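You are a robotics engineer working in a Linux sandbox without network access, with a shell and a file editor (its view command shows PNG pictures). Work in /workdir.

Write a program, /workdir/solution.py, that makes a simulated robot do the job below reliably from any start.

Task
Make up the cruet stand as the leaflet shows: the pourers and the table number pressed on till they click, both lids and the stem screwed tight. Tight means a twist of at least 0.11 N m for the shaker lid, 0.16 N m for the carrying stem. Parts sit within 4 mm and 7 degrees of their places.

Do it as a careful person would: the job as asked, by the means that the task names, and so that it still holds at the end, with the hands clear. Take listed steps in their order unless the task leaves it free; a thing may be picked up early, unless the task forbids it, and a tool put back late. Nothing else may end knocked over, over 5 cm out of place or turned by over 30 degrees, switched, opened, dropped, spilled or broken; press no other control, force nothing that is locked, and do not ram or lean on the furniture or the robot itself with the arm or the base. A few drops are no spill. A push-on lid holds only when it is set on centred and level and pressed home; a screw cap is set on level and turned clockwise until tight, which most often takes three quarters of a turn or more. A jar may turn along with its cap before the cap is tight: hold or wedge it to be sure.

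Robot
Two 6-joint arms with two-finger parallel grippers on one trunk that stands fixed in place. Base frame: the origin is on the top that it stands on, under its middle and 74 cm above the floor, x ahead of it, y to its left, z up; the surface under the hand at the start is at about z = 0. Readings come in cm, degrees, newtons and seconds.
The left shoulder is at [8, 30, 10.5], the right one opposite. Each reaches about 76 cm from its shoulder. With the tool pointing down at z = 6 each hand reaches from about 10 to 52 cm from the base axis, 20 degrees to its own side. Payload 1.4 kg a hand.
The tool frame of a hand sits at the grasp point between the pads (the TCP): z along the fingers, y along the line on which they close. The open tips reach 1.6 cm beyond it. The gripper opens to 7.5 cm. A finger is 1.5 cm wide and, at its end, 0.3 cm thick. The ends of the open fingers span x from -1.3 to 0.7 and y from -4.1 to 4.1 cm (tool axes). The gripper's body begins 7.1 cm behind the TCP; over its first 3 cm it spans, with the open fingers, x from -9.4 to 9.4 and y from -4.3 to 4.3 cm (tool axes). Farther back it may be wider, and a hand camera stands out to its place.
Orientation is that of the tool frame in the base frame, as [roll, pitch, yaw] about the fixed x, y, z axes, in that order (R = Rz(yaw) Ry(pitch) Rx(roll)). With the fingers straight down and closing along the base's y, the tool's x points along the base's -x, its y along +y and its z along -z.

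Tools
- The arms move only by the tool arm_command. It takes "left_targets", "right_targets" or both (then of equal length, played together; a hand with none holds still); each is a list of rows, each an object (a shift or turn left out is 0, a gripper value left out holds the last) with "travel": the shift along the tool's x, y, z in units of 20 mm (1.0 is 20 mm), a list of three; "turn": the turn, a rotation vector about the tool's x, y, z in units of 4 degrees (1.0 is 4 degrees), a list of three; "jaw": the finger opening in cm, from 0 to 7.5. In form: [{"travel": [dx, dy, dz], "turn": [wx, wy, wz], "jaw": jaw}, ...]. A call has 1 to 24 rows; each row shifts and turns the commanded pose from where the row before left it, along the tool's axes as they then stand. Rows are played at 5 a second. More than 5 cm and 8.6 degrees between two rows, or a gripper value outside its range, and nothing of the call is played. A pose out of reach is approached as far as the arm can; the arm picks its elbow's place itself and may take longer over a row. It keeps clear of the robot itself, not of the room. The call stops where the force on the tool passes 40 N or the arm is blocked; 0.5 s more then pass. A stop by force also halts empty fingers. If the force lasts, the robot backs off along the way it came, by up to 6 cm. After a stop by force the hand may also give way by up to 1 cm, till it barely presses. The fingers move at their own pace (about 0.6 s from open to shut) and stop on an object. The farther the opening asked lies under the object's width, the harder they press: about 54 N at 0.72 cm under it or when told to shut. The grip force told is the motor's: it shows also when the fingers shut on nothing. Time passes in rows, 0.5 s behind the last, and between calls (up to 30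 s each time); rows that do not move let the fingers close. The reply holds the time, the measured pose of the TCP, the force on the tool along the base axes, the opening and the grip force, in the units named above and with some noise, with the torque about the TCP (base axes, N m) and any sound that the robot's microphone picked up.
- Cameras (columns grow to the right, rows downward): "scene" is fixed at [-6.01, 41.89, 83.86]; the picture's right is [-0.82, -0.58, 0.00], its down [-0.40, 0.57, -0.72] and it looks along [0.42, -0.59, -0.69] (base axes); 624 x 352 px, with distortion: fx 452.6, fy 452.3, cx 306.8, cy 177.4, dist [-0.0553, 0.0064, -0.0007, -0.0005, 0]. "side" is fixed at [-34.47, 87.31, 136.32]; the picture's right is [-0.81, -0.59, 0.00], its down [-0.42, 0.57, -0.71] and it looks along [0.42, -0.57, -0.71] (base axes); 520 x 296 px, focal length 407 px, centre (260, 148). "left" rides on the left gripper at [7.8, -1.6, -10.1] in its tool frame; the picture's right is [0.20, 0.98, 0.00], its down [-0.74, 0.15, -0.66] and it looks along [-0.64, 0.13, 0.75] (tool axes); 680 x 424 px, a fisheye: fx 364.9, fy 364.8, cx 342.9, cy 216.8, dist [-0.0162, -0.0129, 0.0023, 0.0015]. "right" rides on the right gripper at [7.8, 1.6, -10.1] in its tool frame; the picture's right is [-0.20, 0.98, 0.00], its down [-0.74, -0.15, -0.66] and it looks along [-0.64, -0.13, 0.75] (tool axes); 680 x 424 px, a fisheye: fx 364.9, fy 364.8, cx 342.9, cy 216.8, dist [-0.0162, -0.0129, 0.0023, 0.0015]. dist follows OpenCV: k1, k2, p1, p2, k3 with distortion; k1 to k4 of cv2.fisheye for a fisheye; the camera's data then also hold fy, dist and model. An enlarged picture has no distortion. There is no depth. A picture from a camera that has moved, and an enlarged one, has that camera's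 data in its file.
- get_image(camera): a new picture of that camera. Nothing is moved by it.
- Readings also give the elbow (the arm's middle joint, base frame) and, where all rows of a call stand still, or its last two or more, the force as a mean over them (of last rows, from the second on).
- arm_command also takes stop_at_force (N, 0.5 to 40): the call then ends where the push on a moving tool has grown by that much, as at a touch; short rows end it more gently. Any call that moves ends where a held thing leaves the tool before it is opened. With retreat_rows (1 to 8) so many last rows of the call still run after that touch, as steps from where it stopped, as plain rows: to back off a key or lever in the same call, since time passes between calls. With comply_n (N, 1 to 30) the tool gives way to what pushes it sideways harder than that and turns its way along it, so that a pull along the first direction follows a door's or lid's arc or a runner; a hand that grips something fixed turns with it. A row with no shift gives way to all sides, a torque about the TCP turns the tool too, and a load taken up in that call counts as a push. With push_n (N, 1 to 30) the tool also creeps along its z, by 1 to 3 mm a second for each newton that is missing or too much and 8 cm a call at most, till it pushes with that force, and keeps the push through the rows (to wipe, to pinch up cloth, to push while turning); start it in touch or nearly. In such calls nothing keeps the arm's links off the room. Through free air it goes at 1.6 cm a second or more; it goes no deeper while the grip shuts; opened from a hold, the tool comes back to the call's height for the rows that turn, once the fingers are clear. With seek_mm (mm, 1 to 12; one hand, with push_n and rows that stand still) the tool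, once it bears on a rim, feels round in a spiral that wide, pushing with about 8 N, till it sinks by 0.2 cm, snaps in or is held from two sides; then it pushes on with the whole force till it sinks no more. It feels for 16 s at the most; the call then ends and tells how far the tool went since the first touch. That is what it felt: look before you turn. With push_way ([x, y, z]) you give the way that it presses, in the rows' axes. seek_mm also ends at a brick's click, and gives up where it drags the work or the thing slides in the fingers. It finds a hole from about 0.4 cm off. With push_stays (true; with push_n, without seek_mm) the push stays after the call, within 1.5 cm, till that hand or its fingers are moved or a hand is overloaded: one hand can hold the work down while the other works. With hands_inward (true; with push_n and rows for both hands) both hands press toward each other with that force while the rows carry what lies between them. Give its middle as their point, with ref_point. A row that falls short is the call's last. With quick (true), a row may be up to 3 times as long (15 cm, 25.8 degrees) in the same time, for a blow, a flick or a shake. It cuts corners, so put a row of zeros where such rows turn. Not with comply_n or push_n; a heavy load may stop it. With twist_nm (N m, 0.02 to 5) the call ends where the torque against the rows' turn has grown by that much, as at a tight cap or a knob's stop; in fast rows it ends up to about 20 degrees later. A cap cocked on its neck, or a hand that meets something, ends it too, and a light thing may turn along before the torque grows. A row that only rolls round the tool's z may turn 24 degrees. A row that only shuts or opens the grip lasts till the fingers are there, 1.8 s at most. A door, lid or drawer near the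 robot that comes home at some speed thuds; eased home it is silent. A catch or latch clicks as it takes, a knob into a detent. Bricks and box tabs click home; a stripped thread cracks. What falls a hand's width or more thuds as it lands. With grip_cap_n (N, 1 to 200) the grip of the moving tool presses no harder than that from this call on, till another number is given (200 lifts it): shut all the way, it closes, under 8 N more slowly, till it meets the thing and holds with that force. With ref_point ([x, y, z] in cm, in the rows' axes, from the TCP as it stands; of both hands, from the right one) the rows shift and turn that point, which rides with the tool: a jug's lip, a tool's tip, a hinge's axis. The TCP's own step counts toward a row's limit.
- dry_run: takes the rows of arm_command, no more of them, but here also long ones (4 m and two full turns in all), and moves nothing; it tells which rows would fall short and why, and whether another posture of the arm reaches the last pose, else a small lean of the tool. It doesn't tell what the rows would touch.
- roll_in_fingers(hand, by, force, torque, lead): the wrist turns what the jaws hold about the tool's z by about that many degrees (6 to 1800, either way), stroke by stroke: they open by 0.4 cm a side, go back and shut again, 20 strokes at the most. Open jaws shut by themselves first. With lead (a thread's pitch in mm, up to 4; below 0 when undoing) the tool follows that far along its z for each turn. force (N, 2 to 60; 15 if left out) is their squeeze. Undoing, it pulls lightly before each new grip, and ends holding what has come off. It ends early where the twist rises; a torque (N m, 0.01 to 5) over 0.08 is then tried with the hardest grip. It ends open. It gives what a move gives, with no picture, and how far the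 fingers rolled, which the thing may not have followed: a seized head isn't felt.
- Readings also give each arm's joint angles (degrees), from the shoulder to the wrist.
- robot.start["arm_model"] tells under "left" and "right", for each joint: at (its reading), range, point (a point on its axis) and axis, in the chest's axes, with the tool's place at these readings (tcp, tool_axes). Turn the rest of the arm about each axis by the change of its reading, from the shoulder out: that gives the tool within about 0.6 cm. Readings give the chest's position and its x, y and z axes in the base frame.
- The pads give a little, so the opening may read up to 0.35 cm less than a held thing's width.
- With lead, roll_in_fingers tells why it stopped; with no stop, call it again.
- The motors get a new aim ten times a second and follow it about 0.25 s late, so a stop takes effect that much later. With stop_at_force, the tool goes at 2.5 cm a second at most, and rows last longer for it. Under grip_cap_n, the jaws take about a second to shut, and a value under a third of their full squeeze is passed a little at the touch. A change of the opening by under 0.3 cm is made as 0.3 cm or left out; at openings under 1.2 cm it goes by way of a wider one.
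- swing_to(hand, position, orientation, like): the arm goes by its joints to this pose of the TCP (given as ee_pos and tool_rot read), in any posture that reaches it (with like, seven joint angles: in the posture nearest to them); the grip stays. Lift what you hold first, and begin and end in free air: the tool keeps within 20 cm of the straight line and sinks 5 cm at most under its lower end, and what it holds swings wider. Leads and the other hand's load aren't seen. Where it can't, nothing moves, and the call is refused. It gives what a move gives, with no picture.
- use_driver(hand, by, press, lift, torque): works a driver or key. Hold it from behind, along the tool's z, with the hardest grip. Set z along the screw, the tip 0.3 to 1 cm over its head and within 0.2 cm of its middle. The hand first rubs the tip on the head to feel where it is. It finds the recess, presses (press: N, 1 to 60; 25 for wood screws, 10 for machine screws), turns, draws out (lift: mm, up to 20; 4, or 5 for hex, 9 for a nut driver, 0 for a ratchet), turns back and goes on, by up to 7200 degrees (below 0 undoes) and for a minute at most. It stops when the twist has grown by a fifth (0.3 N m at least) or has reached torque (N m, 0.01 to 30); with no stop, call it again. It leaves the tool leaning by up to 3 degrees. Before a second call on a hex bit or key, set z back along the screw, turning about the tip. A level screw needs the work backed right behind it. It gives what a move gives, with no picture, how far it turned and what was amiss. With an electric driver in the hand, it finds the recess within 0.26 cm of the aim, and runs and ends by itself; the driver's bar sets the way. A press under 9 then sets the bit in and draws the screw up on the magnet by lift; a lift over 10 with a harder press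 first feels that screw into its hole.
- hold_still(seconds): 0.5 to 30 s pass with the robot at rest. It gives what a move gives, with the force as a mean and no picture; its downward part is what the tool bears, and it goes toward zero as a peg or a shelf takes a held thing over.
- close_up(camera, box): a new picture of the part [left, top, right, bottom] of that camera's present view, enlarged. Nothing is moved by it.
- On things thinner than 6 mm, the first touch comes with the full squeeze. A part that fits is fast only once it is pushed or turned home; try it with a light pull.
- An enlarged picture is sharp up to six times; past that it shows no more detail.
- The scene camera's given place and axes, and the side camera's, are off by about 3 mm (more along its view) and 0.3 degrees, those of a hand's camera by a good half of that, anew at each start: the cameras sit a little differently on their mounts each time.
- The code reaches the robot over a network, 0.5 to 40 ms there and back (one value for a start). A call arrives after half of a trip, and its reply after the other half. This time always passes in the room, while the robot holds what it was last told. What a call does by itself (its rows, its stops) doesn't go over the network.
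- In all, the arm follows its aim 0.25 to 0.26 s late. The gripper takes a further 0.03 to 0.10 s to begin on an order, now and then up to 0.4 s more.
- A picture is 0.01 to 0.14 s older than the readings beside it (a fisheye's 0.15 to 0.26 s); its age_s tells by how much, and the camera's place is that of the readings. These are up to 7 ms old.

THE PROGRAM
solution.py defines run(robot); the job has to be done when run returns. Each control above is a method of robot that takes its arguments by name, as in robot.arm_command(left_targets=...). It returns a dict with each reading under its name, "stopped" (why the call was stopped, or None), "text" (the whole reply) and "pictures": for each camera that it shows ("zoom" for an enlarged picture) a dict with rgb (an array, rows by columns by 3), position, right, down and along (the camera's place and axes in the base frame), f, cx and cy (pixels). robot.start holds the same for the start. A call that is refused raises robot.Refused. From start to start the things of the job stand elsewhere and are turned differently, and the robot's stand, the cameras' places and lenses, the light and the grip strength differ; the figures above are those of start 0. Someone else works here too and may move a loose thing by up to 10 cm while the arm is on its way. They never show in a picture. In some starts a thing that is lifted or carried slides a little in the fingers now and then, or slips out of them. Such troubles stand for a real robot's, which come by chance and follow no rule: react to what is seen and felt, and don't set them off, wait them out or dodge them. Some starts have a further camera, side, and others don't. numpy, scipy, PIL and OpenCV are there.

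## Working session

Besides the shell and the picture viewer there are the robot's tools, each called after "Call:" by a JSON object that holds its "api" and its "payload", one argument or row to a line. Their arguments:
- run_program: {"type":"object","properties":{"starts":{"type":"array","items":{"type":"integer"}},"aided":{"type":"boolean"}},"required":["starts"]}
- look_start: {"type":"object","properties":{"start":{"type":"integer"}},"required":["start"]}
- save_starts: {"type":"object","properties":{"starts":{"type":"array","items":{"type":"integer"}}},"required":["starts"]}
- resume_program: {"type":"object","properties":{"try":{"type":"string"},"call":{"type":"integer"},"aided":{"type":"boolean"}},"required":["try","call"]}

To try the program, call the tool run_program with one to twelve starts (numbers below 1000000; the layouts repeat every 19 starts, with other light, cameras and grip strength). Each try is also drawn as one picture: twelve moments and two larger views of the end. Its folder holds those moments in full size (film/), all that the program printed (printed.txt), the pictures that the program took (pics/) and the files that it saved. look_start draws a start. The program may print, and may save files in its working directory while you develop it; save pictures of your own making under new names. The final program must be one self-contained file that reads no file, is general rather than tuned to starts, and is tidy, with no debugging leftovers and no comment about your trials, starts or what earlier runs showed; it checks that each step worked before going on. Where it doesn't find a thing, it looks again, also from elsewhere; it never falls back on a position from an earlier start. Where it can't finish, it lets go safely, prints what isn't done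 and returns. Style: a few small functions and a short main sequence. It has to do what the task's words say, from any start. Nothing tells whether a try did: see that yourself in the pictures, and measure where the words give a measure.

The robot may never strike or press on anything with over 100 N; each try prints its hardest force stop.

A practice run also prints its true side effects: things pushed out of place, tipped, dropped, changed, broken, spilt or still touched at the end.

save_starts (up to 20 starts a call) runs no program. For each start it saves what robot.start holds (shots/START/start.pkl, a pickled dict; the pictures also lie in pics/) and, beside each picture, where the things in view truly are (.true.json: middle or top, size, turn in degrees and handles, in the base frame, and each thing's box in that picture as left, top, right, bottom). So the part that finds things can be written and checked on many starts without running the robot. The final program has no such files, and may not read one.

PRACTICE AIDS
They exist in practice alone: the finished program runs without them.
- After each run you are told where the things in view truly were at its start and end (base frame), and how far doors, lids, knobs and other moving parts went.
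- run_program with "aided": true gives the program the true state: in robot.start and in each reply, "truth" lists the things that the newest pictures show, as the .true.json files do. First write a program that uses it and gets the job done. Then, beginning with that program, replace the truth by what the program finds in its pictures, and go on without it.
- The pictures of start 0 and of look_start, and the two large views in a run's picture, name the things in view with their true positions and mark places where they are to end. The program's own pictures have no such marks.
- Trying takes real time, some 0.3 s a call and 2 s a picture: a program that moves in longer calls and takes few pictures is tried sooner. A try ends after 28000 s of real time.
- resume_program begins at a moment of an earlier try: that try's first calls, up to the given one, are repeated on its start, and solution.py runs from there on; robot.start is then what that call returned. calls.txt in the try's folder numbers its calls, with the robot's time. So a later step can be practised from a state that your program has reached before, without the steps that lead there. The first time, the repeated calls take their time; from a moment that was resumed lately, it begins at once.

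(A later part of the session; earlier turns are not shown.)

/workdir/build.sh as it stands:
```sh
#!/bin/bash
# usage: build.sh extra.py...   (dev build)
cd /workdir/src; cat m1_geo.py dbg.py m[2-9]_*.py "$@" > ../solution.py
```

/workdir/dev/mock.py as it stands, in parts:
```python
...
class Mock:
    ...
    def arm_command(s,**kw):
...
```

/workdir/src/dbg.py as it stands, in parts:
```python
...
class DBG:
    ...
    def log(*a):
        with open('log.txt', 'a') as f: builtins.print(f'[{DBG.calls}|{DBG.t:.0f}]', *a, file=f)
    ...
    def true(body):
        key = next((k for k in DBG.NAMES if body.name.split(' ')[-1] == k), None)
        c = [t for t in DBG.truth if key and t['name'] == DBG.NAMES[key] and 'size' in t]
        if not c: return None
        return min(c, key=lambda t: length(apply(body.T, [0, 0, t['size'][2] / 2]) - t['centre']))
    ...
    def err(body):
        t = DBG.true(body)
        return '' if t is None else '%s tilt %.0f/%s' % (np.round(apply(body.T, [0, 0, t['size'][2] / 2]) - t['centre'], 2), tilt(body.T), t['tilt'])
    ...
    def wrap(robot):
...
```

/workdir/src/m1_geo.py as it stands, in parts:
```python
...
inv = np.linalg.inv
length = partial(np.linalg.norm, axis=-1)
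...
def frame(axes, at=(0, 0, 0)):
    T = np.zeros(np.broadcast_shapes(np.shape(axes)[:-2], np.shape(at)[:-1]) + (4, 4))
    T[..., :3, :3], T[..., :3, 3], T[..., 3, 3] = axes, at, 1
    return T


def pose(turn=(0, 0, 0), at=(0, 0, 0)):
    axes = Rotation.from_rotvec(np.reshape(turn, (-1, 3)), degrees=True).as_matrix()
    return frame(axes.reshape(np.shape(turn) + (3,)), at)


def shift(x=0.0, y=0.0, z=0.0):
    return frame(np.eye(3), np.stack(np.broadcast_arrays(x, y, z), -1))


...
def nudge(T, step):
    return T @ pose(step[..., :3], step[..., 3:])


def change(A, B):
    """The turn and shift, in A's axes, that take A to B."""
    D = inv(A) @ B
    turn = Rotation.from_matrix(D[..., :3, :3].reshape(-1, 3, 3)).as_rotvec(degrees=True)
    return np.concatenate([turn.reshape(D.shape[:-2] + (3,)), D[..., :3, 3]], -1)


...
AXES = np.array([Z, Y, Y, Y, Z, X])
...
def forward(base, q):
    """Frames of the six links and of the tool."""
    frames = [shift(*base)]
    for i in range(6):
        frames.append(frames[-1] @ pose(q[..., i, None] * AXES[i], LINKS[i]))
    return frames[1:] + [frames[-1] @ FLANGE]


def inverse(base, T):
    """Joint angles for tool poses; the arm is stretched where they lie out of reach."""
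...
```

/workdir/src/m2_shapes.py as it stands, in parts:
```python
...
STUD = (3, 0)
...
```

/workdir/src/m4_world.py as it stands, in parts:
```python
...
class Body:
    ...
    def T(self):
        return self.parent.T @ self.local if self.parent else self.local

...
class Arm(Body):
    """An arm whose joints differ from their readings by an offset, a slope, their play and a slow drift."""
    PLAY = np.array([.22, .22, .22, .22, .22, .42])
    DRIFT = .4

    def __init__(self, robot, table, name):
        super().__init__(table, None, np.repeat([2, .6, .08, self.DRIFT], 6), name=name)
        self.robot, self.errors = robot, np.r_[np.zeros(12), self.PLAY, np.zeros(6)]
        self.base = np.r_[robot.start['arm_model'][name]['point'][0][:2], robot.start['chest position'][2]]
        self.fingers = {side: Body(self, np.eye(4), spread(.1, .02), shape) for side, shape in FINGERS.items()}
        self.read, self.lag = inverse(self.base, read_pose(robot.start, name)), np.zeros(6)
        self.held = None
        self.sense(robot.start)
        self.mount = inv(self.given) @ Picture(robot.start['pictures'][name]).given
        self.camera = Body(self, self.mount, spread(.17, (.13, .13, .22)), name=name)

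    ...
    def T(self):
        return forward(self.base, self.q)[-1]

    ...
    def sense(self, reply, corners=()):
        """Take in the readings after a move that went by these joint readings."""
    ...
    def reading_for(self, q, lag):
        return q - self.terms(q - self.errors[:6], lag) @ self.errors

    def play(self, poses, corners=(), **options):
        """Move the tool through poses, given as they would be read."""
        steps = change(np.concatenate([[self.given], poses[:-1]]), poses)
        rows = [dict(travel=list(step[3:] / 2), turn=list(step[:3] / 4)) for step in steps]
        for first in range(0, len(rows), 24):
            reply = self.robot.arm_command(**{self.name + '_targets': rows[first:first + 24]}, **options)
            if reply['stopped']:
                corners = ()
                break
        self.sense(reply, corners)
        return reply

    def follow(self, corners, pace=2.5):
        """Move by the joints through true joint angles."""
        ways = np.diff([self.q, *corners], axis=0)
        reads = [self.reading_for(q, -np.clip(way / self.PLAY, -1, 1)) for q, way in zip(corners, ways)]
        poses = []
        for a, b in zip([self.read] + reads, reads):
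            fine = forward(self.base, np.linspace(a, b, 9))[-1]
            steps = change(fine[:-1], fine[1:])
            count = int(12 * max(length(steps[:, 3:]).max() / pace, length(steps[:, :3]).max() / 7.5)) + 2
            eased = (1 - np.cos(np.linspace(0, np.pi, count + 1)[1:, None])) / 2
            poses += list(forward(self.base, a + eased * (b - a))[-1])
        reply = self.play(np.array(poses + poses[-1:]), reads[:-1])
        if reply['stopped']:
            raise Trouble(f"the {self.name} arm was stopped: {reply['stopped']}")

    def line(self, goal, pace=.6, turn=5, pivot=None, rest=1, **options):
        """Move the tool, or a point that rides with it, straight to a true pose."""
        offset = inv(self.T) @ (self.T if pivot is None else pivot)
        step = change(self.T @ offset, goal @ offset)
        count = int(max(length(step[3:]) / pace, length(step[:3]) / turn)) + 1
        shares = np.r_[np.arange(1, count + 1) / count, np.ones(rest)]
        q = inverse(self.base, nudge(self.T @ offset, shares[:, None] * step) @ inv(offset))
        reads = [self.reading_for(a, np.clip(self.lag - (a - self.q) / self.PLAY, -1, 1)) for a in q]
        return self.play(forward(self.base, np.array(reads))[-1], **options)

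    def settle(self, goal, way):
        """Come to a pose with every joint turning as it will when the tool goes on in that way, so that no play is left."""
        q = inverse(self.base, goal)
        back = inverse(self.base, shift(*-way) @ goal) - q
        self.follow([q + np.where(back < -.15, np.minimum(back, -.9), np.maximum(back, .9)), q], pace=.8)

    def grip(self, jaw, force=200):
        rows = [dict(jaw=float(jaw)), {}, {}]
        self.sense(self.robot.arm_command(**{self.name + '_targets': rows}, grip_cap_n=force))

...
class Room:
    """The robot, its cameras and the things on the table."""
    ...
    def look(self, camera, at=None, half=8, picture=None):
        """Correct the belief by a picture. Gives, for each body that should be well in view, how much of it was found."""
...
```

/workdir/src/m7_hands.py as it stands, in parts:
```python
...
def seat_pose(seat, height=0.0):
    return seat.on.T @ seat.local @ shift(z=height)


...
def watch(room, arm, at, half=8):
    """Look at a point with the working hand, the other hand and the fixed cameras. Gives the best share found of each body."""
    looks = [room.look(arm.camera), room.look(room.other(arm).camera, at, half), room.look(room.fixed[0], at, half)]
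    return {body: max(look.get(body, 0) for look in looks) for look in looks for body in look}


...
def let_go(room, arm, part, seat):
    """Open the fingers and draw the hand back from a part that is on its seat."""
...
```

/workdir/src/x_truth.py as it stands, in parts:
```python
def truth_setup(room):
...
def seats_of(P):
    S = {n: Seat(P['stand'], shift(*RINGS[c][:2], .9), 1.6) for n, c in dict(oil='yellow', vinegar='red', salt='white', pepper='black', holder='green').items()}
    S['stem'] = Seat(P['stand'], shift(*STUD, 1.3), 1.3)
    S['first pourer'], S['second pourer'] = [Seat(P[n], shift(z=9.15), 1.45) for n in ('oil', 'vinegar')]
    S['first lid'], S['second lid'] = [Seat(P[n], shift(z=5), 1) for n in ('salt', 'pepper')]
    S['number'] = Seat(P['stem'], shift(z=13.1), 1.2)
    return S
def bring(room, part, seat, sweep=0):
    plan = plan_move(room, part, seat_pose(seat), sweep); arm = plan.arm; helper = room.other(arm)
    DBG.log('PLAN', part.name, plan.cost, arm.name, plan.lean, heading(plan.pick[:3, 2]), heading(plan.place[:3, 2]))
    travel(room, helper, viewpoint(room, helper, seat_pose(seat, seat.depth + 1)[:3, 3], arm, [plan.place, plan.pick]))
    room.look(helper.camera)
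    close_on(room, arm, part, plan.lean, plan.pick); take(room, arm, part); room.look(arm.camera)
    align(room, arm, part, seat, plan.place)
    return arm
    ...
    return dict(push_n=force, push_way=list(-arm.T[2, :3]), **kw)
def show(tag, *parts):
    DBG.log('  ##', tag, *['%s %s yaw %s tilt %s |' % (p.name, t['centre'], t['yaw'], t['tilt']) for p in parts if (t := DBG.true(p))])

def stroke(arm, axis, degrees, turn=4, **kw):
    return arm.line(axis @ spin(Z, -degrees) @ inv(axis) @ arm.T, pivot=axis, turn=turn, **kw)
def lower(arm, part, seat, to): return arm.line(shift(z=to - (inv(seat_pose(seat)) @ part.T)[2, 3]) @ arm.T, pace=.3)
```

```bash
cd /workdir; d=$(ls -d runs/* | tail -1); echo $d; cut -c1-220 $d/log.txt | sed 's/^\[[0-9|]*\] //'
```

```text
runs/011_start6
  call r {'stop_at_force': 3} pos [24.95, -15.03, 2.47] F [-0.4, 1.1, 0.6] M [-0.05, 0.03, 0.02] {'stopped': "stopped in row 6 (right hand): the force on the tool changed by as much as was asked; the commanded pos
10 40 0 F [-0.7, -0.6, 1.0] M [0.0, 0.02, -0.02] moved [ 0.    0.   -0.01] dq [ 0.    0.01  0.02 -0.03  0.    0.  ] off [ 0.   -0.01 -0.02  0.03  0.   -0.  ]
10 40 4 F [-1.3, 0.9, 4.9] M [-0.08, 0.0, -0.02] moved [-0.06 -0.03 -0.05] dq [-0.34 -0.08  0.03  0.1   0.67 -0.39] off [0.34 0.72 0.93 2.28 0.36 0.4 ]
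10 40 8 F [0.2, -0.2, 8.6] M [-0.03, 0.0, 0.02] moved [-0.22  0.09 -0.15] dq [ 0.03  0.15  0.01  0.21  0.77 -0.06] off [-0.03  1.14  1.91  4.55  1.29  0.07]
  call r {} pos [24.71, -14.95, 2.28] F [-0.9, -0.4, 10.3] M [0.03, -0.07, -0.02] {'right hand out of reach, approached as far as the arm can': "row 3 (row 3: the arm would meet the robot's body; short by 0.6 cm a
10 40 12 F [-0.9, -0.4, 10.3] M [0.03, -0.07, -0.02] moved [-0.24  0.08 -0.19] dq [-0.13  0.2   0.01  0.23  1.05 -0.15] off [0.13 1.73 2.86 6.9  2.04 0.16]
  call r {} pos [24.71, -14.95, 2.28] F [-1.3, 0.3, 10.9] M [0.03, -0.03, 0.0] {'right hand out of reach, approached as far as the arm can': "row 1 (row 1: the arm would meet the robot's body; short by 0.5 cm and 
10 40 16 F [-1.3, 0.3, 10.9] M [0.03, -0.03, 0.0] moved [-0.24  0.08 -0.19] dq [-0.13  0.2   0.01  0.23  1.05 -0.15] off [0.13 2.38 3.82 9.28 3.07 0.17]
  call r {} pos [24.71, -14.95, 2.28] F [-1.5, -0.7, 11.4] M [0.04, -0.03, 0.0] {'right hand out of reach, approached as far as the arm can': "row 1 (row 1: the arm would meet the robot's body; short by 0.5 cm an
10 40 20 F [-1.5, -0.7, 11.4] M [0.04, -0.03, 0.0] moved [-0.24  0.08 -0.19] dq [-0.13  0.2   0.01  0.23  1.05 -0.15] off [ 0.13  3.02  4.78 11.66  4.1   0.17]
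  call r {} pos [24.71, -14.95, 2.28] F [-1.7, -1.0, 11.6] M [0.02, -0.01, -0.02] {'right hand out of reach, approached as far as the arm can': "row 1 (row 1: the arm would meet the robot's body; short by 0.4 cm 
10 40 24 F [-1.7, -1.0, 11.6] M [0.02, -0.01, -0.02] moved [-0.24  0.08 -0.19] dq [-0.05  0.27 -0.04  0.3   0.92 -0.06] off [ 0.05  3.59  5.79 13.98  5.26  0.09]
10 40 16 F [0.9, 0.5, 3.0] M [-0.03, 0.04, -0.01] moved [-0.12  0.06 -0.02] dq [ 0.54 -0.05  0.09  0.03 -0.3  -0.09] off [-0.54  2.62  3.74  9.48  4.42  0.11]
10 40 8 F [1.2, -0.6, -0.5] M [-0.01, 0.03, 0.01] moved [1.67 1.28 1.84] dq [ 0.1  -1.16 -0.78 -4.34 -1.52 -0.96] off [-0.1   2.45  2.7   9.09  3.58  0.96]
10 40 0 F [0.4, 0.0, -0.1] M [0.01, 0.03, 0.0] moved [3.61 2.98 5.03] dq [ 0.49 -3.01 -2.57 -9.11 -3.54 -1.13] off [-0.49  3.01  2.57  9.11  3.54  1.13]
  call r {'stop_at_force': 3} pos [24.8, -22.26, 2.17] F [-1.0, -0.1, 0.5] M [0.02, 0.02, 0.0] {'stopped': "stopped in row 6 (right hand): the force on the tool changed by as much as was asked; the commanded pose
-30 30 0 F [-1.2, 0.4, 1.2] M [-0.03, 0.03, -0.03] moved [ 0.    0.   -0.01] dq [ 0.    0.01  0.02 -0.03  0.    0.  ] off [ 0.   -0.01 -0.02  0.03  0.    0.  ]
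-30 30 4 F [-0.3, 0.2, 3.8] M [0.0, -0.03, 0.0] moved [-0.05  0.1  -0.1 ] dq [ 0.18  0.47 -0.13  0.05  0.14  0.24] off [-0.18  0.05  0.91  0.86  0.89 -0.23]
-30 30 8 F [0.1, -0.3, 7.9] M [0.03, 0.03, 0.0] moved [-0.13  0.2  -0.12] dq [ 0.35  0.41 -0.08  0.07  0.37  0.22] off [-0.35  0.64  1.65  1.76  1.7  -0.21]
-30 30 12 F [-0.3, 1.1, 10.9] M [-0.06, 0.0, -0.03] moved [-0.17  0.17 -0.16] dq [-0.02  0.37 -0.03  0.05  0.83 -0.02] off [0.02 1.2  2.39 2.7  2.27 0.03]
-30 30 16 F [0.7, 0.7, 15.6] M [-0.04, 0.07, 0.03] moved [-0.29  0.26 -0.21] dq [0.27 0.42 0.01 0.2  0.94 0.33] off [-0.27  1.67  3.14  3.46  3.19 -0.31]
-30 30 20 F [-0.1, 0.3, 18.2] M [-0.03, -0.12, -0.01] moved [-0.43  0.17 -0.4 ] dq [-0.02  0.63  0.24  0.15  1.32  0.14] off [ 0.02  1.99  3.7   4.43  3.85 -0.12]
-30 30 24 F [0.6, 1.1, 20.3] M [-0.02, -0.07, -0.05] moved [-0.61  0.16 -0.56] dq [0.07 0.67 0.53 0.16 1.49 0.45] off [-0.07  2.47  4.19  5.33  4.72 -0.43]
-30 30 16 F [-0.7, -0.8, 13.7] M [0.0, -0.01, -0.03] moved [-0.35  0.17 -0.31] dq [-0.06  0.48  0.16  0.15  1.21  0.19] off [ 0.06  1.62  2.99  3.51  2.93 -0.17]
-30 30 8 F [0.8, -1.0, 7.3] M [0.01, 0.06, 0.0] moved [-0.16  0.18 -0.1 ] dq [0.17 0.07 0.08 0.02 0.6  0.13] off [-0.17  0.98  1.5   1.81  1.46 -0.12]
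-30 30 0 F [0.0, 0.7, 0.1] M [-0.02, -0.01, 0.0] moved [0.01 0.06 0.02] dq [ 0.16 -0.06  0.01 -0.03 -0.08  0.28] off [-0.16  0.06 -0.01  0.03  0.08 -0.28]
  call r {'stop_at_force': 3} pos [25.04, -14.9, 2.38] F [-0.6, -0.2, 0.3] M [0.02, 0.01, 0.03] {'stopped': "stopped in row 6 (right hand): the force on the tool changed by as much as was asked; the commanded pos
70 35 0 F [0.0, 0.0, -0.2] M [-0.03, 0.03, -0.03] moved [0. 0. 0.] dq [0. 0. 0. 0. 0. 0.] off [ 0.  0. -0.  0. -0.  0.]
70 35 4 F [1.5, 0.6, 3.7] M [-0.01, 0.08, -0.01] moved [-0.13  0.03 -0.01] dq [ 0.17 -0.06  0.01  0.19  0.01  0.25] off [-0.17  0.71  0.9   1.81 -0.9  -0.24]
70 35 8 F [-0.2, -0.3, 9.1] M [0.01, 0.02, 0.04] moved [-0.23  0.   -0.07] dq [ 0.2  -0.47  0.5  -0.13  0.03  0.36] off [-0.2   1.77  1.32  4.14 -1.81 -0.35]
70 35 12 F [0.8, -0.1, 13.3] M [0.0, 0.07, 0.0] moved [-0.36  0.   -0.13] dq [0.25 0.04 0.09 0.55 0.2  0.28] off [-0.25  1.91  2.64  5.47 -2.86 -0.26]
70 35 16 F [0.2, -0.4, 16.6] M [0.05, 0.04, 0.01] moved [-0.54 -0.06 -0.38] dq [0.22 0.59 0.15 0.71 0.35 0.39] off [-0.22  2.01  3.49  7.31 -3.9  -0.36]
70 35 20 F [1.8, 1.6, 17.2] M [0.08, 0.04, 0.02] moved [-0.75 -0.08 -0.48] dq [0.52 0.37 0.47 0.74 0.19 0.59] off [-0.52  2.88  4.09  9.28 -4.62 -0.55]
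70 35 24 F [2.4, 2.9, 20.1] M [0.11, 0.02, 0.01] moved [-0.92 -0.16 -0.62] dq [0.38 0.36 0.76 0.82 0.47 0.43] off [-0.38  3.55  4.71 11.21 -5.8  -0.38]
70 35 16 F [0.9, -0.2, 14.6] M [0.02, 0.01, 0.06] moved [-0.56 -0.03 -0.34] dq [0.47 0.25 0.32 0.56 0.11 0.46] off [-0.47  2.35  3.32  7.46 -3.66 -0.43]
70 35 8 F [-0.8, -0.3, 9.6] M [-0.02, 0.0, 0.0] moved [-0.16 -0.07 -0.08] dq [-0.26 -0.17  0.29  0.09  0.45 -0.04] off [ 0.26  1.47  1.53  3.92 -2.22  0.06]
70 35 0 F [0.1, 0.0, 0.1] M [0.03, 0.03, -0.02] moved [-0.08  0.02  0.04] dq [ 0.02 -0.31  0.16 -0.01  0.14  0.15] off [-0.02  0.31 -0.16  0.01 -0.14 -0.15]
  call r {'stop_at_force': 3} pos [28.88, -7.17, 5.32] F [-0.1, 0.0, 0.1] M [0.01, -0.02, -0.05] {'stopped': "stopped in row 3 (right hand): the force on the tool changed by as much as was asked; the commanded po
20 60 0 F [-0.4, 0.5, -0.1] M [-0.01, 0.04, 0.02] moved [0.01 0.   0.  ] dq [ 0.05  0.03 -0.02  0.   -0.14  0.04] off [-0.05 -0.03  0.02 -0.    0.14 -0.04]
20 60 4 F [-0.9, -0.6, 0.7] M [0.03, 0.0, 0.0] moved [-1.18 -1.19 -1.56] dq [ 0.01  0.43  0.5   3.99  0.21 -0.03] off [-0.01  0.47  0.62 -0.18  0.03  0.04]
20 60 8 F [-0.7, 0.0, 3.7] M [-0.01, -0.02, -0.02] moved [-1.98 -2.01 -2.73] dq [-0.23  1.17  1.01  6.11  0.78 -0.1 ] off [ 0.23  0.64  1.22  1.49 -0.31  0.12]
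20 60 12 F [0.4, 0.7, 7.3] M [0.01, -0.01, 0.04] moved [-2.13 -2.   -2.78] dq [-0.41  1.18  0.91  6.54  1.53 -0.21] off [ 0.41  1.53  2.44  4.87 -0.82  0.23]
20 60 16 F [1.4, 1.7, 12.7] M [0.02, 0.04, 0.01] moved [-2.38 -2.03 -2.93] dq [-0.32  1.18  1.02  6.9   1.91 -0.11] off [ 0.32  2.43  3.45  8.32 -0.97  0.14]
  call r {} pos [26.46, -9.23, 2.34] F [-0.9, 1.4, 14.5] M [0.02, 0.01, -0.03] {'right hand out of reach, approached as far as the arm can': "row 3 (row 3: the arm would meet the robot's body; short by 0.7 cm an
20 60 20 F [-0.9, 1.4, 14.5] M [0.02, 0.01, -0.03] moved [-2.42 -2.06 -2.98] dq [-0.49  1.17  1.11  6.89  2.29 -0.31] off [ 0.49  3.35  4.47 12.13 -1.11  0.35]
  call r {} pos [26.46, -9.23, 2.34] F [-0.7, 1.9, 14.7] M [0.0, 0.03, -0.03] {'right hand out of reach, approached as far as the arm can': "row 1 (row 1: the arm would meet the robot's body; short by 0.7 cm and
20 60 24 F [-0.7, 1.9, 14.7] M [0.0, 0.03, -0.03] moved [-2.42 -2.06 -2.98] dq [-0.49  1.17  1.11  6.89  2.29 -0.31] off [ 0.49  4.25  5.59 15.93 -0.88  0.36]
20 60 16 F [0.4, -0.4, 7.0] M [-0.01, 0.05, 0.01] moved [-2.08 -1.99 -2.74] dq [-0.48  0.9   1.28  5.93  1.64 -0.53] off [ 0.48  2.71  3.19  9.29 -0.69  0.55]
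20 60 8 F [-0.3, -0.3, 0.1] M [-0.01, -0.02, 0.02] moved [-0.67 -0.97 -0.99] dq [-0.67 -0.16  0.65  2.44  0.94 -0.93] off [ 0.67  1.96  1.58  5.17 -0.47  0.95]
20 60 0 F [0.5, 0.6, -0.3] M [-0.02, 0.05, 0.0] moved [1.8  1.47 3.62] dq [-0.66 -2.45 -0.98 -5.48  0.44 -0.79] off [ 0.66  2.45  0.98  5.48 -0.44  0.79]
```

```bash
cd /workdir/src; python - <<'E'
s=open('m4_world.py').read()
s=s.replace('''    DRIFT = .4
''','''    STIFFNESS = np.radians([80, 80, 80, 10, 10, 10])
    DRIFT = .4
''')
s=s.replace('''        self.held = None
        self.sense(robot.start)
''','''        self.held = None
        self.sense(robot.start)
        self.aim = self.given
''')
a=s.index("    def play(self"); b=s.index("    def follow(")
s=s[:a]+'''    def play(self, poses, corners=(), touching=False, **options):
        """Command poses, given as they would be read. In free air the aim is then taken to be where the tool is."""
        steps = change(np.concatenate([[self.aim], poses[:-1]]), poses)
        rows = [dict(travel=list(step[3:] / 2), turn=list(step[:3] / 4)) for step in steps]
        for first in range(0, len(rows), 24):
            reply = self.robot.arm_command(**{self.name + '_targets': rows[first:first + 24]}, **options)
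            if reply['stopped']:
                corners, touching = (), False
                break
        self.sense(reply, corners)
        self.aim = poses[-1] if touching else self.given
        return reply

'''+s[b:]
a=s.index("    def line(self"); b=s.index("    def settle(")
s=s[:a]+'''    def line(self, goal, pace=.6, turn=5, pivot=None, press=None, **options):
        """Move the tool, or a point that rides with it, straight to a true pose. With press, the joints' aims are
        set off so that the tool comes to bear straight down with that many newtons."""
        offset = inv(self.T) @ (self.T if pivot is None else pivot)
        step = change(self.T @ offset, goal @ offset)
        count = int(max(length(step[3:]) / pace, length(step[:3]) / turn, 0 if press is None else 3)) + 1
        shares = np.r_[np.arange(1, count + 1) / count, 1][:, None]
        q = inverse(self.base, nudge(self.T @ offset, shares * step) @ inv(offset))
        reads = np.array([self.reading_for(a, np.clip(self.lag - (a - self.q) / self.PLAY, -1, 1)) for a in q])
        if press is not None:
            *links, tool = forward(self.base, q)
            at = (tool @ offset)[:, :3, 3]
            levers = np.array([np.cross(T[:, :3, :3] @ axis, at - T[:, :3, 3])[:, 2] for T, axis in zip(links, AXES)]).T
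            ramp = np.minimum(shares * count / 4, 1)
            reads += (1 - ramp) * (inverse(self.base, self.aim) - self.read) - ramp * press * levers / 100 / self.STIFFNESS
        return self.play(forward(self.base, reads)[-1], touching=press is not None, **options)

'''+s[b:]
open('m4_world.py','w').write(s)
s=open('x_truth.py').read()
s=s.replace("@ arm.T, pace=.3)","@ arm.T, pace=.3, press=0)").replace("shift(*STUD, 1.3), 1.3)","shift(*STUD, 1.7), .9)")
s=s.replace("def show(tag, *parts):\n    DBG.log('  ##', tag, *[","def show(tag, *parts, arm=None):\n    DBG.log('  ##', tag, *([arm.reply[arm.name+'_force'], arm.reply[arm.name+'_moment'], 'z %.2f' % arm.given[2,3], 'lag %.1f' % change(arm.given, arm.aim)[:3].dot(arm.given[2,:3])] if arm else []), *[").replace("'%s %s yaw %s tilt %s |' % (p.name, t['centre']","'%s %d %d |' % (t['centre']")
open('x_truth.py','w').write(s)
E
cat > x1.py <<'E'
def run(robot):
    DBG.dump = True
    room = Room(DBG.wrap(robot)); P = truth_setup(room); S = seats_of(P)
    for c in room.fixed + [a.camera for a in room.arms]: room.look(c, picture=room.lenses[c.name])
    def screwing(n, count, force):
        part, seat = P[n], S[n]
        arm = bring(room, part, seat, 60); show('over', part, seat.on)
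        lower(arm, part, seat, 0); show('down', part, seat.on, arm=arm)
        arm.line(arm.T, pivot=part.T, press=force); show('pushed', part, seat.on, arm=arm)
        start = inv(seat_pose(seat)) @ arm.T; yaw0 = DBG.true(seat.on)['yaw']; done = False
        for k in range(count):
            for j in range(4):
                axis = frame(np.eye(3), part.T[:3, 3])
                r = stroke(arm, axis, 15, press=force); show('turned', part, seat.on, arm=arm)
                done = r[arm.name + '_moment'][2] > .5 or abs(DBG.true(seat.on)['yaw'] - yaw0) > (8 if n == 'stem' else 50)
                if done: break
            arm.line(arm.T, press=0); arm.grip(part.shape.grip.width + 1); show('open', part, seat.on, arm=arm)
            if done: break
            stroke(arm, axis, -60); arm.line(seat_pose(seat) @ start); arm.grip(0); arm.line(arm.T, pivot=part.T, press=force)
        let_go(room, arm, part, seat); watch(room, arm, part.T[:3, 3] + 3 * Z); show('done', part, seat.on); DBG.log(DBG.err(part))
    screwing('stem', 16, 5)
    for n in ('oil', 'first pourer', 'salt'):
        part, seat = P[n], S[n]
        arm = bring(room, part, seat); show('over', part, seat.on)
        lower(arm, part, seat, -.2); show('down', part, seat.on, arm=arm)
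        if 'pourer' in n:
            for f in range(4, 37, 4):
                r = arm.line(arm.T, pivot=part.T, press=f); show('pushed %d' % f, part, seat.on, arm=arm)
                if 'click' in r['text']: break
        arm.line(arm.T, press=0)
        let_go(room, arm, part, seat); watch(room, arm, part.T[:3, 3] + 3 * Z); show('done', part, seat.on); DBG.log(DBG.err(part))
    screwing('first lid', 10, 5)
E
cd ..; ./build.sh x_truth.py x1.py
```

```text
(no output)
```

Call:
{"api": "run_program", "payload": {
  "starts": [6],
  "aided": true
}}

```text
start 6: the program crashed; ended at 364 s after 231 calls; force stops 0; side effects: none; picture: runs/012_start6/film.png
truly, at the start (base frame, cm): cruet stand base middle [38.0, -22.5, 1.3], turned -90.0 degrees; small oil cruet middle [47.0, 10.0, 5.7], turned -90.0 degrees; small vinegar cruet middle [47.0, -1.0, 5.7], turned -90.0 degrees; glazed salt shaker middle [37.5, -43.0, 3.4], turned -90.0 degrees; glazed pepper shaker middle [37.5, -51.0, 3.4], turned -90.0 degrees; toothpick holder middle [28.0, 4.5, 3.7], turned -90.0 degrees; cruet pourer middle [37.0, 10.0, 3.3], turned -90.0 degrees; cruet pourer middle [37.0, -1.0, 3.3], turned -90.0 degrees; shaker lid middle [28.5, -43.0, 1.4], turned -90.0 degrees; shaker lid middle [28.5, -51.0, 1.4], turned -90.0 degrees; carrying stem middle [47.0, -56.0, 7.6], turned -90.0 degrees; table number middle [49.0, -41.0, 1.3], turned -166.0 degrees; cruet tray middle [38.0, -50.0, 1.1], turned -90.0 degrees; cruet tray middle [38.0, 5.0, 0.9], turned -90.0 degrees; salad spinner basket middle [35.0, -100.5, 16.9], turned to -0.0 degrees (shut 0.0, open 360.0); salad spinner middle [35.9, -100.5, 18.7], turned -90.0 degrees
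truly, at the end (base frame, cm): cruet stand base middle [38.1, -22.5, 1.3], turned -91.0 degrees; small oil cruet middle [41.3, -16.5, 6.2], turned -76.0 degrees; small vinegar cruet middle [47.0, -1.0, 5.7], turned -90.0 degrees; glazed salt shaker middle [37.5, -43.0, 3.4], turned -90.0 degrees; glazed pepper shaker middle [37.5, -51.0, 3.4], turned -90.0 degrees; toothpick holder middle [28.0, 4.5, 3.7], turned -90.0 degrees; cruet pourer middle [37.0, 10.0, 3.3], turned -90.0 degrees; cruet pourer middle [37.0, -1.0, 3.3], turned -90.0 degrees; shaker lid middle [28.5, -43.0, 1.4], turned -90.0 degrees; shaker lid middle [28.5, -51.0, 1.4], turned -90.0 degrees; carrying stem middle [41.1, -22.6, 8.7], turned 108.0 degrees; table number middle [49.0, -41.0, 1.3], turned -167.0 degrees; cruet tray middle [38.0, 5.0, 0.9], turned -90.0 degrees; cruet tray middle [38.0, -50.0, 1.1], turned -90.0 degrees; leaflet middle [64.5, -22.5, 13.3], turned -90.0 degrees
truly, parts that move: salad spinner basket turns from 0 (shut) to 360 (open) degrees: -0 at the start, -0 to -0 on the way, -0 at the end
Traceback (most recent call last):
  File "solution.py", line 1077, in run
    arm = bring(room, part, seat); show('over', part, seat.on)
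  File "solution.py", line 1043, in bring
    close_on(room, arm, part, plan.lean, plan.pick); take(room, arm, part); room.look(arm.camera)
    ~~~~~~~~^^^^^^^^^^^^^^^^^^^^^^^^^^^^^^^^^^^^^^^
  File "solution.py", line 964, in close_on
    travel(room, arm, coming(aim(), [6])[0])
    ~~~~~~^^^^^^^^^^^^^^^^^^^^^^^^^^^^^^^^^^
  File "solution.py", line 849, in travel
    arm.follow(route(room, arm, goal, arm.jaw), pace=2 if arm.held else 3.5)
               ~~~~~^^^^^^^^^^^^^^^^^^^^^^^^^^
  File "solution.py", line 845, in route
    raise Trouble(f'no free way for the {arm.name} arm')
<run_path>.Trouble: no free way for the right arm
```

```bash
cd /workdir; d=$(ls -d runs/* | tail -1); echo $d; grep -v ' look ' $d/log.txt | sed 's/.38.0, -22.5, 1.3. -90 0//; s/^\[\([0-9]*\)|[0-9]*\] */\1 /; s/## //; s/, /,/g' | cut -c1-200
```

```text
runs/012_start6
0 PLAN stem 0.7578453179448374 right 35 -30.000000000000036 30.177280408477742
7 hover stem [-0.08 -0.22 -0.  ] tilt 0/0 miss [-0.23 -0.31  0.3  -0.09 -0.02 -0.05] sd [0.19 0.2  0.33 0.09 0.08 0.06]
9 gripped stem 2.69 56.7 [-0.08 -0.12 -0.  ] tilt 0/1
20 align stem [-0.1   0.03  0.05] tilt 0/0 | [-0.09  0.06  0.  ] tilt 0/0 off [-0.05 -0.13  0.69] tilt 0.3 sd [0.13 0.12 0.33 0.03 0.04 0.03]
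24 align stem [0.01 0.02 0.03] tilt 1/1 | [-0.09  0.06  0.  ] tilt 0/0 off [0.05 0.12 0.58] tilt 0.6 sd [0.11 0.11 0.32 0.03 0.03 0.03]
28 align stem [-0.01  0.03  0.05] tilt 0/0 | [-0.08  0.05  0.  ] tilt 0/0 off [-0.04 -0.03  0.8 ] tilt 0.1 sd [0.1  0.1  0.32 0.03 0.03 0.03]
28 over [40.9,-22.5,10.5] -30 0 |  |
29 down [1.1,-0.2,0.4] [0.1,0.07,0.03] z 14.23 lag 0.0 [41.0,-22.5,9.0] -30 0 |  |
30 pushed [0.6,0.1,2.4] [0.06,0.04,0.01] z 14.14 lag -0.2 [41.0,-22.5,9.0] -30 0 |  |
31 turned [2.1,0.1,4.8] [0.09,0.17,0.05] z 14.17 lag -0.1 [41.0,-22.5,9.0] -46 0 |  |
32 turned [-1.6,-1.1,3.1] [0.1,0.05,0.08] z 14.12 lag -0.3 [41.0,-22.5,9.0] -60 0 |  |
33 turned [-0.9,0.1,2.0] [0.0,0.0,0.0] z 14.07 lag -0.1 [41.0,-22.5,9.0] -75 0 |  |
34 turned [0.2,-0.1,2.2] [-0.2,0.14,0.04] z 13.98 lag -0.7 [41.0,-22.5,8.9] -89 0 |  |
36 open [1.1,-0.1,0.0] [0.01,0.01,-0.01] z 14.29 lag -0.1 [41.0,-22.5,8.9] -89 0 |  |
41 turned [-0.2,0.0,4.1] [-0.01,0.08,0.0] z 13.96 lag -0.1 [41.0,-22.5,8.9] -104 0 |  |
42 turned [-1.3,-1.5,4.8] [0.04,-0.04,0.06] z 13.92 lag -0.0 [41.0,-22.5,8.9] -119 0 |  |
43 turned [1.0,0.2,4.0] [-0.13,0.2,0.05] z 13.88 lag 0.2 [41.0,-22.5,8.9] -134 0 |  |
44 turned [-0.5,0.5,4.0] [-0.12,0.21,0.01] z 13.79 lag -0.3 [41.0,-22.5,8.9] -148 0 |  |
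46 open [0.3,-0.5,-0.2] [0.0,-0.01,0.03] z 13.87 lag 0.4 [41.0,-22.5,8.9] -148 0 |  |
51 turned [-2.2,0.3,1.7] [-0.06,-0.01,-0.05] z 13.88 lag -0.1 [41.0,-22.5,8.9] -163 0 |  |
52 turned [-4.6,-1.9,2.5] [0.14,-0.09,0.1] z 13.86 lag -0.7 [41.0,-22.5,8.9] -178 0 |  |
53 turned [0.8,-1.1,3.4] [-0.14,0.08,0.06] z 13.83 lag -0.2 [41.0,-22.5,8.9] 168 0 |  |
54 turned [-0.4,0.2,3.5] [-0.23,0.16,0.01] z 13.71 lag -0.2 [41.0,-22.5,8.9] 154 0 |  |
56 open [2.1,0.9,-0.3] [-0.04,0.0,0.0] z 13.67 lag 0.2 [41.0,-22.5,8.9] 154 0 |  |
61 turned [1.1,-0.2,4.9] [0.04,0.15,0.03] z 13.99 lag -0.4 [41.0,-22.5,8.9] 139 0 |  |
62 turned [-0.5,-1.7,3.6] [0.16,0.01,0.06] z 13.94 lag -0.2 [41.0,-22.5,8.9] 124 0 |  |
63 turned [1.1,-2.2,2.8] [0.15,0.04,0.02] z 13.91 lag 0.2 [41.0,-22.5,8.9] 109 0 |  |
64 turned [0.3,-1.4,3.7] [0.06,0.09,0.0] z 13.80 lag 0.1 [41.0,-22.5,8.9] 94 0 |  |
66 open [0.2,0.1,0.3] [0.0,0.02,-0.02] z 13.89 lag 0.3 [41.0,-22.5,8.9] 94 0 |  |
71 turned [-0.8,0.2,5.6] [0.07,-0.05,0.04] z 13.71 lag -0.4 [41.1,-22.5,8.9] 79 0 |  |
72 turned [-1.0,-0.1,5.0] [-0.03,-0.04,0.07] z 13.70 lag -0.7 [41.1,-22.5,8.9] 65 0 |  |
73 turned [0.0,0.2,3.9] [-0.07,0.08,0.03] z 13.63 lag -0.3 [41.0,-22.5,8.9] 50 0 |  |
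74 turned [-1.5,-0.9,3.5] [-0.02,0.02,0.01] z 13.55 lag -0.1 [41.0,-22.5,8.9] 36 0 |  |
76 open [-0.3,-0.5,-0.4] [0.02,0.0,-0.03] z 13.71 lag 0.2 [41.0,-22.5,8.9] 36 0 |  |
81 turned [1.7,0.2,4.8] [0.06,0.14,0.06] z 13.83 lag -0.6 [41.0,-22.5,8.9] 22 0 | [38.1,-22.5,1.3] -90 0 |
82 turned [-1.1,-0.3,2.0] [-0.08,0.03,0.01] z 13.78 lag -0.2 [41.1,-22.5,8.9] 7 0 | [38.1,-22.5,1.3] -90 0 |
83 turned [-2.9,-1.9,1.1] [0.04,0.02,0.12] z 13.72 lag -0.1 [41.1,-22.5,8.9] -7 0 | [38.1,-22.5,1.3] -90 0 |
84 turned [-1.0,-1.9,2.0] [-0.04,-0.07,0.05] z 13.63 lag 0.1 [41.1,-22.5,8.9] -22 0 | [38.1,-22.5,1.3] -90 0 |
86 open [0.7,-0.6,-0.3] [0.03,0.0,0.03] z 13.73 lag 0.5 [41.1,-22.5,8.9] -22 0 | [38.1,-22.5,1.3] -90 0 |
91 turned [2.0,0.1,5.0] [-0.07,0.12,0.02] z 13.89 lag -0.0 [41.1,-22.5,8.9] -37 0 | [38.1,-22.5,1.3] -90 0 |
92 turned [-1.8,-0.3,4.7] [0.0,0.02,0.02] z 13.84 lag -0.1 [41.1,-22.5,8.9] -51 0 | [38.1,-22.5,1.3] -90 0 |
93 turned [-0.3,-0.3,5.3] [-0.11,-0.02,0.02] z 13.77 lag 0.2 [41.1,-22.6,8.9] -65 0 | [38.1,-22.5,1.3] -90 0 |
94 turned [-0.5,-0.7,4.4] [-0.06,0.08,0.04] z 13.71 lag -0.1 [41.1,-22.6,8.8] -79 0 | [38.1,-22.5,1.3] -90 0 |
96 open [-0.1,0.3,0.3] [0.01,0.01,0.03] z 13.77 lag 0.1 [41.1,-22.5,8.8] -79 0 | [38.1,-22.5,1.3] -90 0 |
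101 turned [2.3,-1.0,3.8] [0.07,0.05,0.01] z 13.85 lag -0.1 [41.1,-22.5,8.8] -94 0 | [38.1,-22.5,1.3] -90 0 |
102 turned [2.8,-1.8,5.8] [0.19,0.11,0.1] z 13.83 lag -0.0 [41.1,-22.5,8.8] -109 0 | [38.1,-22.5,1.3] -90 0 |
103 turned [0.0,-1.4,2.8] [0.04,0.01,0.03] z 13.75 lag 0.4 [41.1,-22.5,8.8] -123 0 | [38.1,-22.5,1.3] -90 0 |
104 turned [-1.7,-2.0,0.6] [-0.04,-0.08,0.08] z 13.65 lag 0.6 [41.1,-22.6,8.8] -138 0 | [38.1,-22.5,1.3] -90 0 |
106 open [0.8,-0.2,-0.6] [0.01,-0.02,-0.01] z 13.76 lag 0.3 [41.1,-22.5,8.8] -139 0 | [38.1,-22.5,1.3] -90 0 |
111 turned [1.3,0.5,3.0] [-0.05,0.06,0.01] z 13.82 lag -0.2 [41.1,-22.6,8.8] -153 0 | [38.1,-22.5,1.3] -90 0 |
112 turned [0.0,-0.8,4.1] [0.02,0.09,0.05] z 13.74 lag -0.5 [41.1,-22.6,8.8] -168 0 | [38.1,-22.5,1.3] -90 0 |
113 turned [1.0,-1.4,3.4] [-0.01,0.05,0.07] z 13.69 lag 0.2 [41.1,-22.6,8.8] 177 0 | [38.1,-22.5,1.3] -90 0 |
114 turned [-1.2,-2.2,1.7] [0.03,-0.03,0.05] z 13.61 lag 0.1 [41.1,-22.5,8.8] 163 0 | [38.1,-22.5,1.3] -90 0 |
116 open [1.2,0.4,0.5] [0.01,-0.02,0.0] z 13.70 lag 0.2 [41.1,-22.6,8.8] 163 0 | [38.1,-22.5,1.3] -90 0 |
121 turned [1.1,1.2,4.2] [-0.05,0.1,0.04] z 13.87 lag -0.3 [41.1,-22.6,8.8] 148 0 | [38.1,-22.5,1.3] -90 0 |
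122 turned [-1.0,1.2,5.1] [-0.05,0.24,0.13] z 13.85 lag -0.4 [41.1,-22.6,8.8] 134 0 | [38.1,-22.5,1.3] -90 0 |
123 turned [-0.8,-0.4,4.1] [0.03,0.12,0.09] z 13.76 lag 0.2 [41.1,-22.6,8.8] 119 0 | [38.1,-22.5,1.3] -90 0 |
124 turned [-0.4,0.3,4.4] [-0.13,-0.04,0.01] z 13.67 lag -0.1 [41.1,-22.6,8.8] 105 0 | [38.1,-22.5,1.3] -90 0 |
126 open [1.0,1.1,0.8] [-0.01,0.01,0.0] z 13.71 lag 0.1 [41.1,-22.6,8.8] 105 0 | [38.1,-22.5,1.3] -90 0 |
131 turned [2.6,0.0,6.3] [-0.03,0.27,0.0] z 13.70 lag -0.1 [41.1,-22.6,8.8] 89 0 | [38.1,-22.5,1.3] -90 0 |
132 turned [0.2,0.6,3.7] [-0.18,0.07,0.04] z 13.66 lag -0.1 [41.1,-22.6,8.8] 75 0 | [38.1,-22.5,1.3] -90 0 |
133 turned [0.1,-0.6,3.1] [-0.04,0.02,0.06] z 13.60 lag 0.3 [41.1,-22.6,8.8] 60 0 | [38.1,-22.5,1.3] -90 0 |
134 turned [-0.2,-1.3,2.0] [-0.06,0.08,0.01] z 13.50 lag 0.4 [41.1,-22.6,8.8] 45 0 | [38.1,-22.5,1.3] -90 0 |
136 open [0.2,-0.6,0.0] [-0.01,0.01,0.03] z 13.61 lag 0.1 [41.1,-22.6,8.8] 45 0 | [38.1,-22.5,1.3] -90 0 |
141 turned [2.2,0.1,5.8] [-0.04,0.26,0.02] z 13.95 lag -0.5 [41.1,-22.6,8.8] 30 0 | [38.1,-22.5,1.3] -91 0 |
142 turned [1.3,0.8,7.8] [-0.06,0.03,-0.06] z 13.91 lag 0.3 [41.1,-22.6,8.8] 14 0 | [38.1,-22.5,1.3] -91 0 |
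143 turned [-0.9,-0.7,4.5] [-0.12,0.09,0.02] z 13.84 lag 0.0 [41.1,-22.6,8.8] 0 0 | [38.1,-22.5,1.3] -91 0 |
144 turned [-0.6,-1.0,4.7] [-0.04,0.14,0.04] z 13.76 lag -0.3 [41.1,-22.6,8.8] -14 0 | [38.1,-22.5,1.3] -91 0 |
146 open [0.6,0.3,0.0] [0.0,0.02,-0.01] z 13.76 lag 0.4 [41.1,-22.6,8.8] -15 0 | [38.1,-22.5,1.3] -91 0 |
151 turned [1.0,-0.5,4.7] [0.04,0.01,0.05] z 13.89 lag 0.0 [41.1,-22.6,8.8] -30 0 | [38.1,-22.5,1.3] -91 0 |
152 turned [-1.7,-1.2,2.6] [-0.04,-0.14,0.02] z 13.82 lag -0.3 [41.1,-22.6,8.8] -45 0 | [38.1,-22.5,1.3] -91 0 |
153 turned [1.1,0.1,4.0] [-0.25,0.14,0.01] z 13.80 lag -0.4 [41.1,-22.6,8.8] -59 0 | [38.1,-22.5,1.3] -91 0 |
154 turned [0.5,-0.3,3.5] [-0.21,0.16,0.0] z 13.70 lag -0.1 [41.1,-22.6,8.8] -73 0 | [38.1,-22.5,1.3] -91 0 |
156 open [0.4,0.2,0.5] [0.02,0.02,0.0] z 13.66 lag -0.0 [41.1,-22.6,8.8] -73 0 | [38.1,-22.5,1.3] -91 0 |
161 turned [1.5,-1.1,5.8] [0.06,0.2,0.06] z 14.20 lag 0.0 [41.1,-22.6,8.7] -90 0 | [38.1,-22.5,1.3] -91 0 |
162 turned [1.9,-1.1,6.3] [0.1,0.16,0.04] z 14.17 lag 0.1 [41.1,-22.6,8.7] -104 0 | [38.1,-22.5,1.3] -91 0 |
163 turned [1.6,-0.5,4.4] [0.18,0.07,0.07] z 14.10 lag 0.5 [41.1,-22.6,8.7] -120 0 | [38.1,-22.5,1.3] -91 0 |
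164 turned [-0.6,0.1,3.9] [-0.09,-0.05,0.0] z 14.00 lag 0.0 [41.1,-22.6,8.7] -134 0 | [38.1,-22.5,1.3] -91 0 |
166 open [0.9,0.6,0.5] [-0.03,0.05,0.03] z 14.03 lag 0.3 [41.1,-22.6,8.7] -134 0 | [38.1,-22.5,1.3] -91 0 |
171 turned [2.1,0.5,6.4] [-0.15,0.15,0.05] z 14.04 lag -0.8 [41.1,-22.6,8.7] -149 0 | [38.1,-22.5,1.3] -91 0 |
172 turned [-1.2,-0.4,3.6] [-0.09,-0.09,0.01] z 13.98 lag -0.9 [41.1,-22.6,8.7] -163 0 | [38.1,-22.5,1.3] -91 0 |
173 turned [-1.6,0.0,4.1] [-0.15,-0.06,-0.01] z 13.93 lag -0.5 [41.1,-22.6,8.7] -177 0 | [38.1,-22.5,1.3] -91 0 |
174 turned [-0.9,-0.3,4.6] [-0.04,0.2,0.04] z 13.85 lag -0.4 [41.1,-22.6,8.7] 169 0 | [38.1,-22.5,1.3] -91 0 |
176 open [1.1,0.5,0.8] [0.03,0.0,-0.01] z 13.90 lag -0.2 [41.1,-22.6,8.7] 169 0 | [38.1,-22.5,1.3] -91 0 |
181 turned [1.2,0.6,5.0] [-0.12,0.11,0.03] z 13.83 lag -0.4 [41.1,-22.6,8.7] 153 0 | [38.1,-22.5,1.3] -91 0 |
182 turned [-1.6,0.0,2.1] [-0.2,-0.04,0.04] z 13.79 lag -0.1 [41.1,-22.6,8.7] 139 0 | [38.1,-22.5,1.3] -91 0 |
183 turned [-0.2,-1.1,1.7] [-0.03,-0.12,0.06] z 13.74 lag 0.0 [41.1,-22.6,8.7] 124 0 | [38.1,-22.5,1.3] -91 0 |
184 turned [0.0,-0.8,2.6] [-0.15,0.08,-0.02] z 13.64 lag 0.3 [41.1,-22.6,8.7] 109 0 | [38.1,-22.5,1.3] -91 0 |
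186 open [-1.1,-1.2,-0.2] [0.02,0.01,0.02] z 13.79 lag 0.3 [41.1,-22.6,8.7] 108 0 | [38.1,-22.5,1.3] -91 0 |
195 done [41.1,-22.6,8.7] 108 0 | [38.1,-22.5,1.3] -91 0 |
195 [-0.01  0.14  0.16] tilt 0/0
195 PLAN oil 2.3014349035791017 left 50 -75.00000000000003 -60.20007477474493
202 hover oil [ 0.02  0.02 -0.01] tilt 0/0 miss [-0.61 -0.26  0.27 -0.22  0.23 -0.33] sd [0.12 0.12 0.17 0.03 0.06 0.03]
204 hover oil [ 0.01  0.02 -0.01] tilt 0/0 miss [ 0.34 -0.17  0.04 -0.02 -0.01 -0.11] sd [0.12 0.12 0.17 0.03 0.05 0.03]
206 gripped oil 4.59 56.8 [ 0.01  0.02 -0.01] tilt 0/0
217 align oil [-0.12  0.01  0.12] tilt 0/0 | [-0.17  0.01 -0.01] tilt 0/0 off [-0.12  0.15  0.53] tilt 0.3 sd [0.18 0.2  0.23 0.03 0.03 0.03]
221 align oil [-0.11  0.05  0.03] tilt 0/0 | [-0.16  0.01 -0.01] tilt 0/0 off [-0.01  0.08  0.53] tilt 0.1 sd [0.15 0.17 0.23 0.03 0.03 0.02]
221 over [41.1,-16.3,8.3] -76 0 | [38.1,-22.5,1.3] -91 0 |
222 down [0.6,-0.7,-1.8] [0.04,0.02,0.03] z 5.99 lag 0.0 [41.2,-16.5,6.2] -76 0 | [38.1,-22.5,1.3] -91 0 |
228 done [41.3,-16.5,6.2] -76 0 | [38.1,-22.5,1.3] -91 0 |
228 [-0.18  0.02  0.06] tilt 1/0
228 PLAN first pourer 1.752957214007581 right 35 -1.8531592749476014 -7.518305934982387
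```

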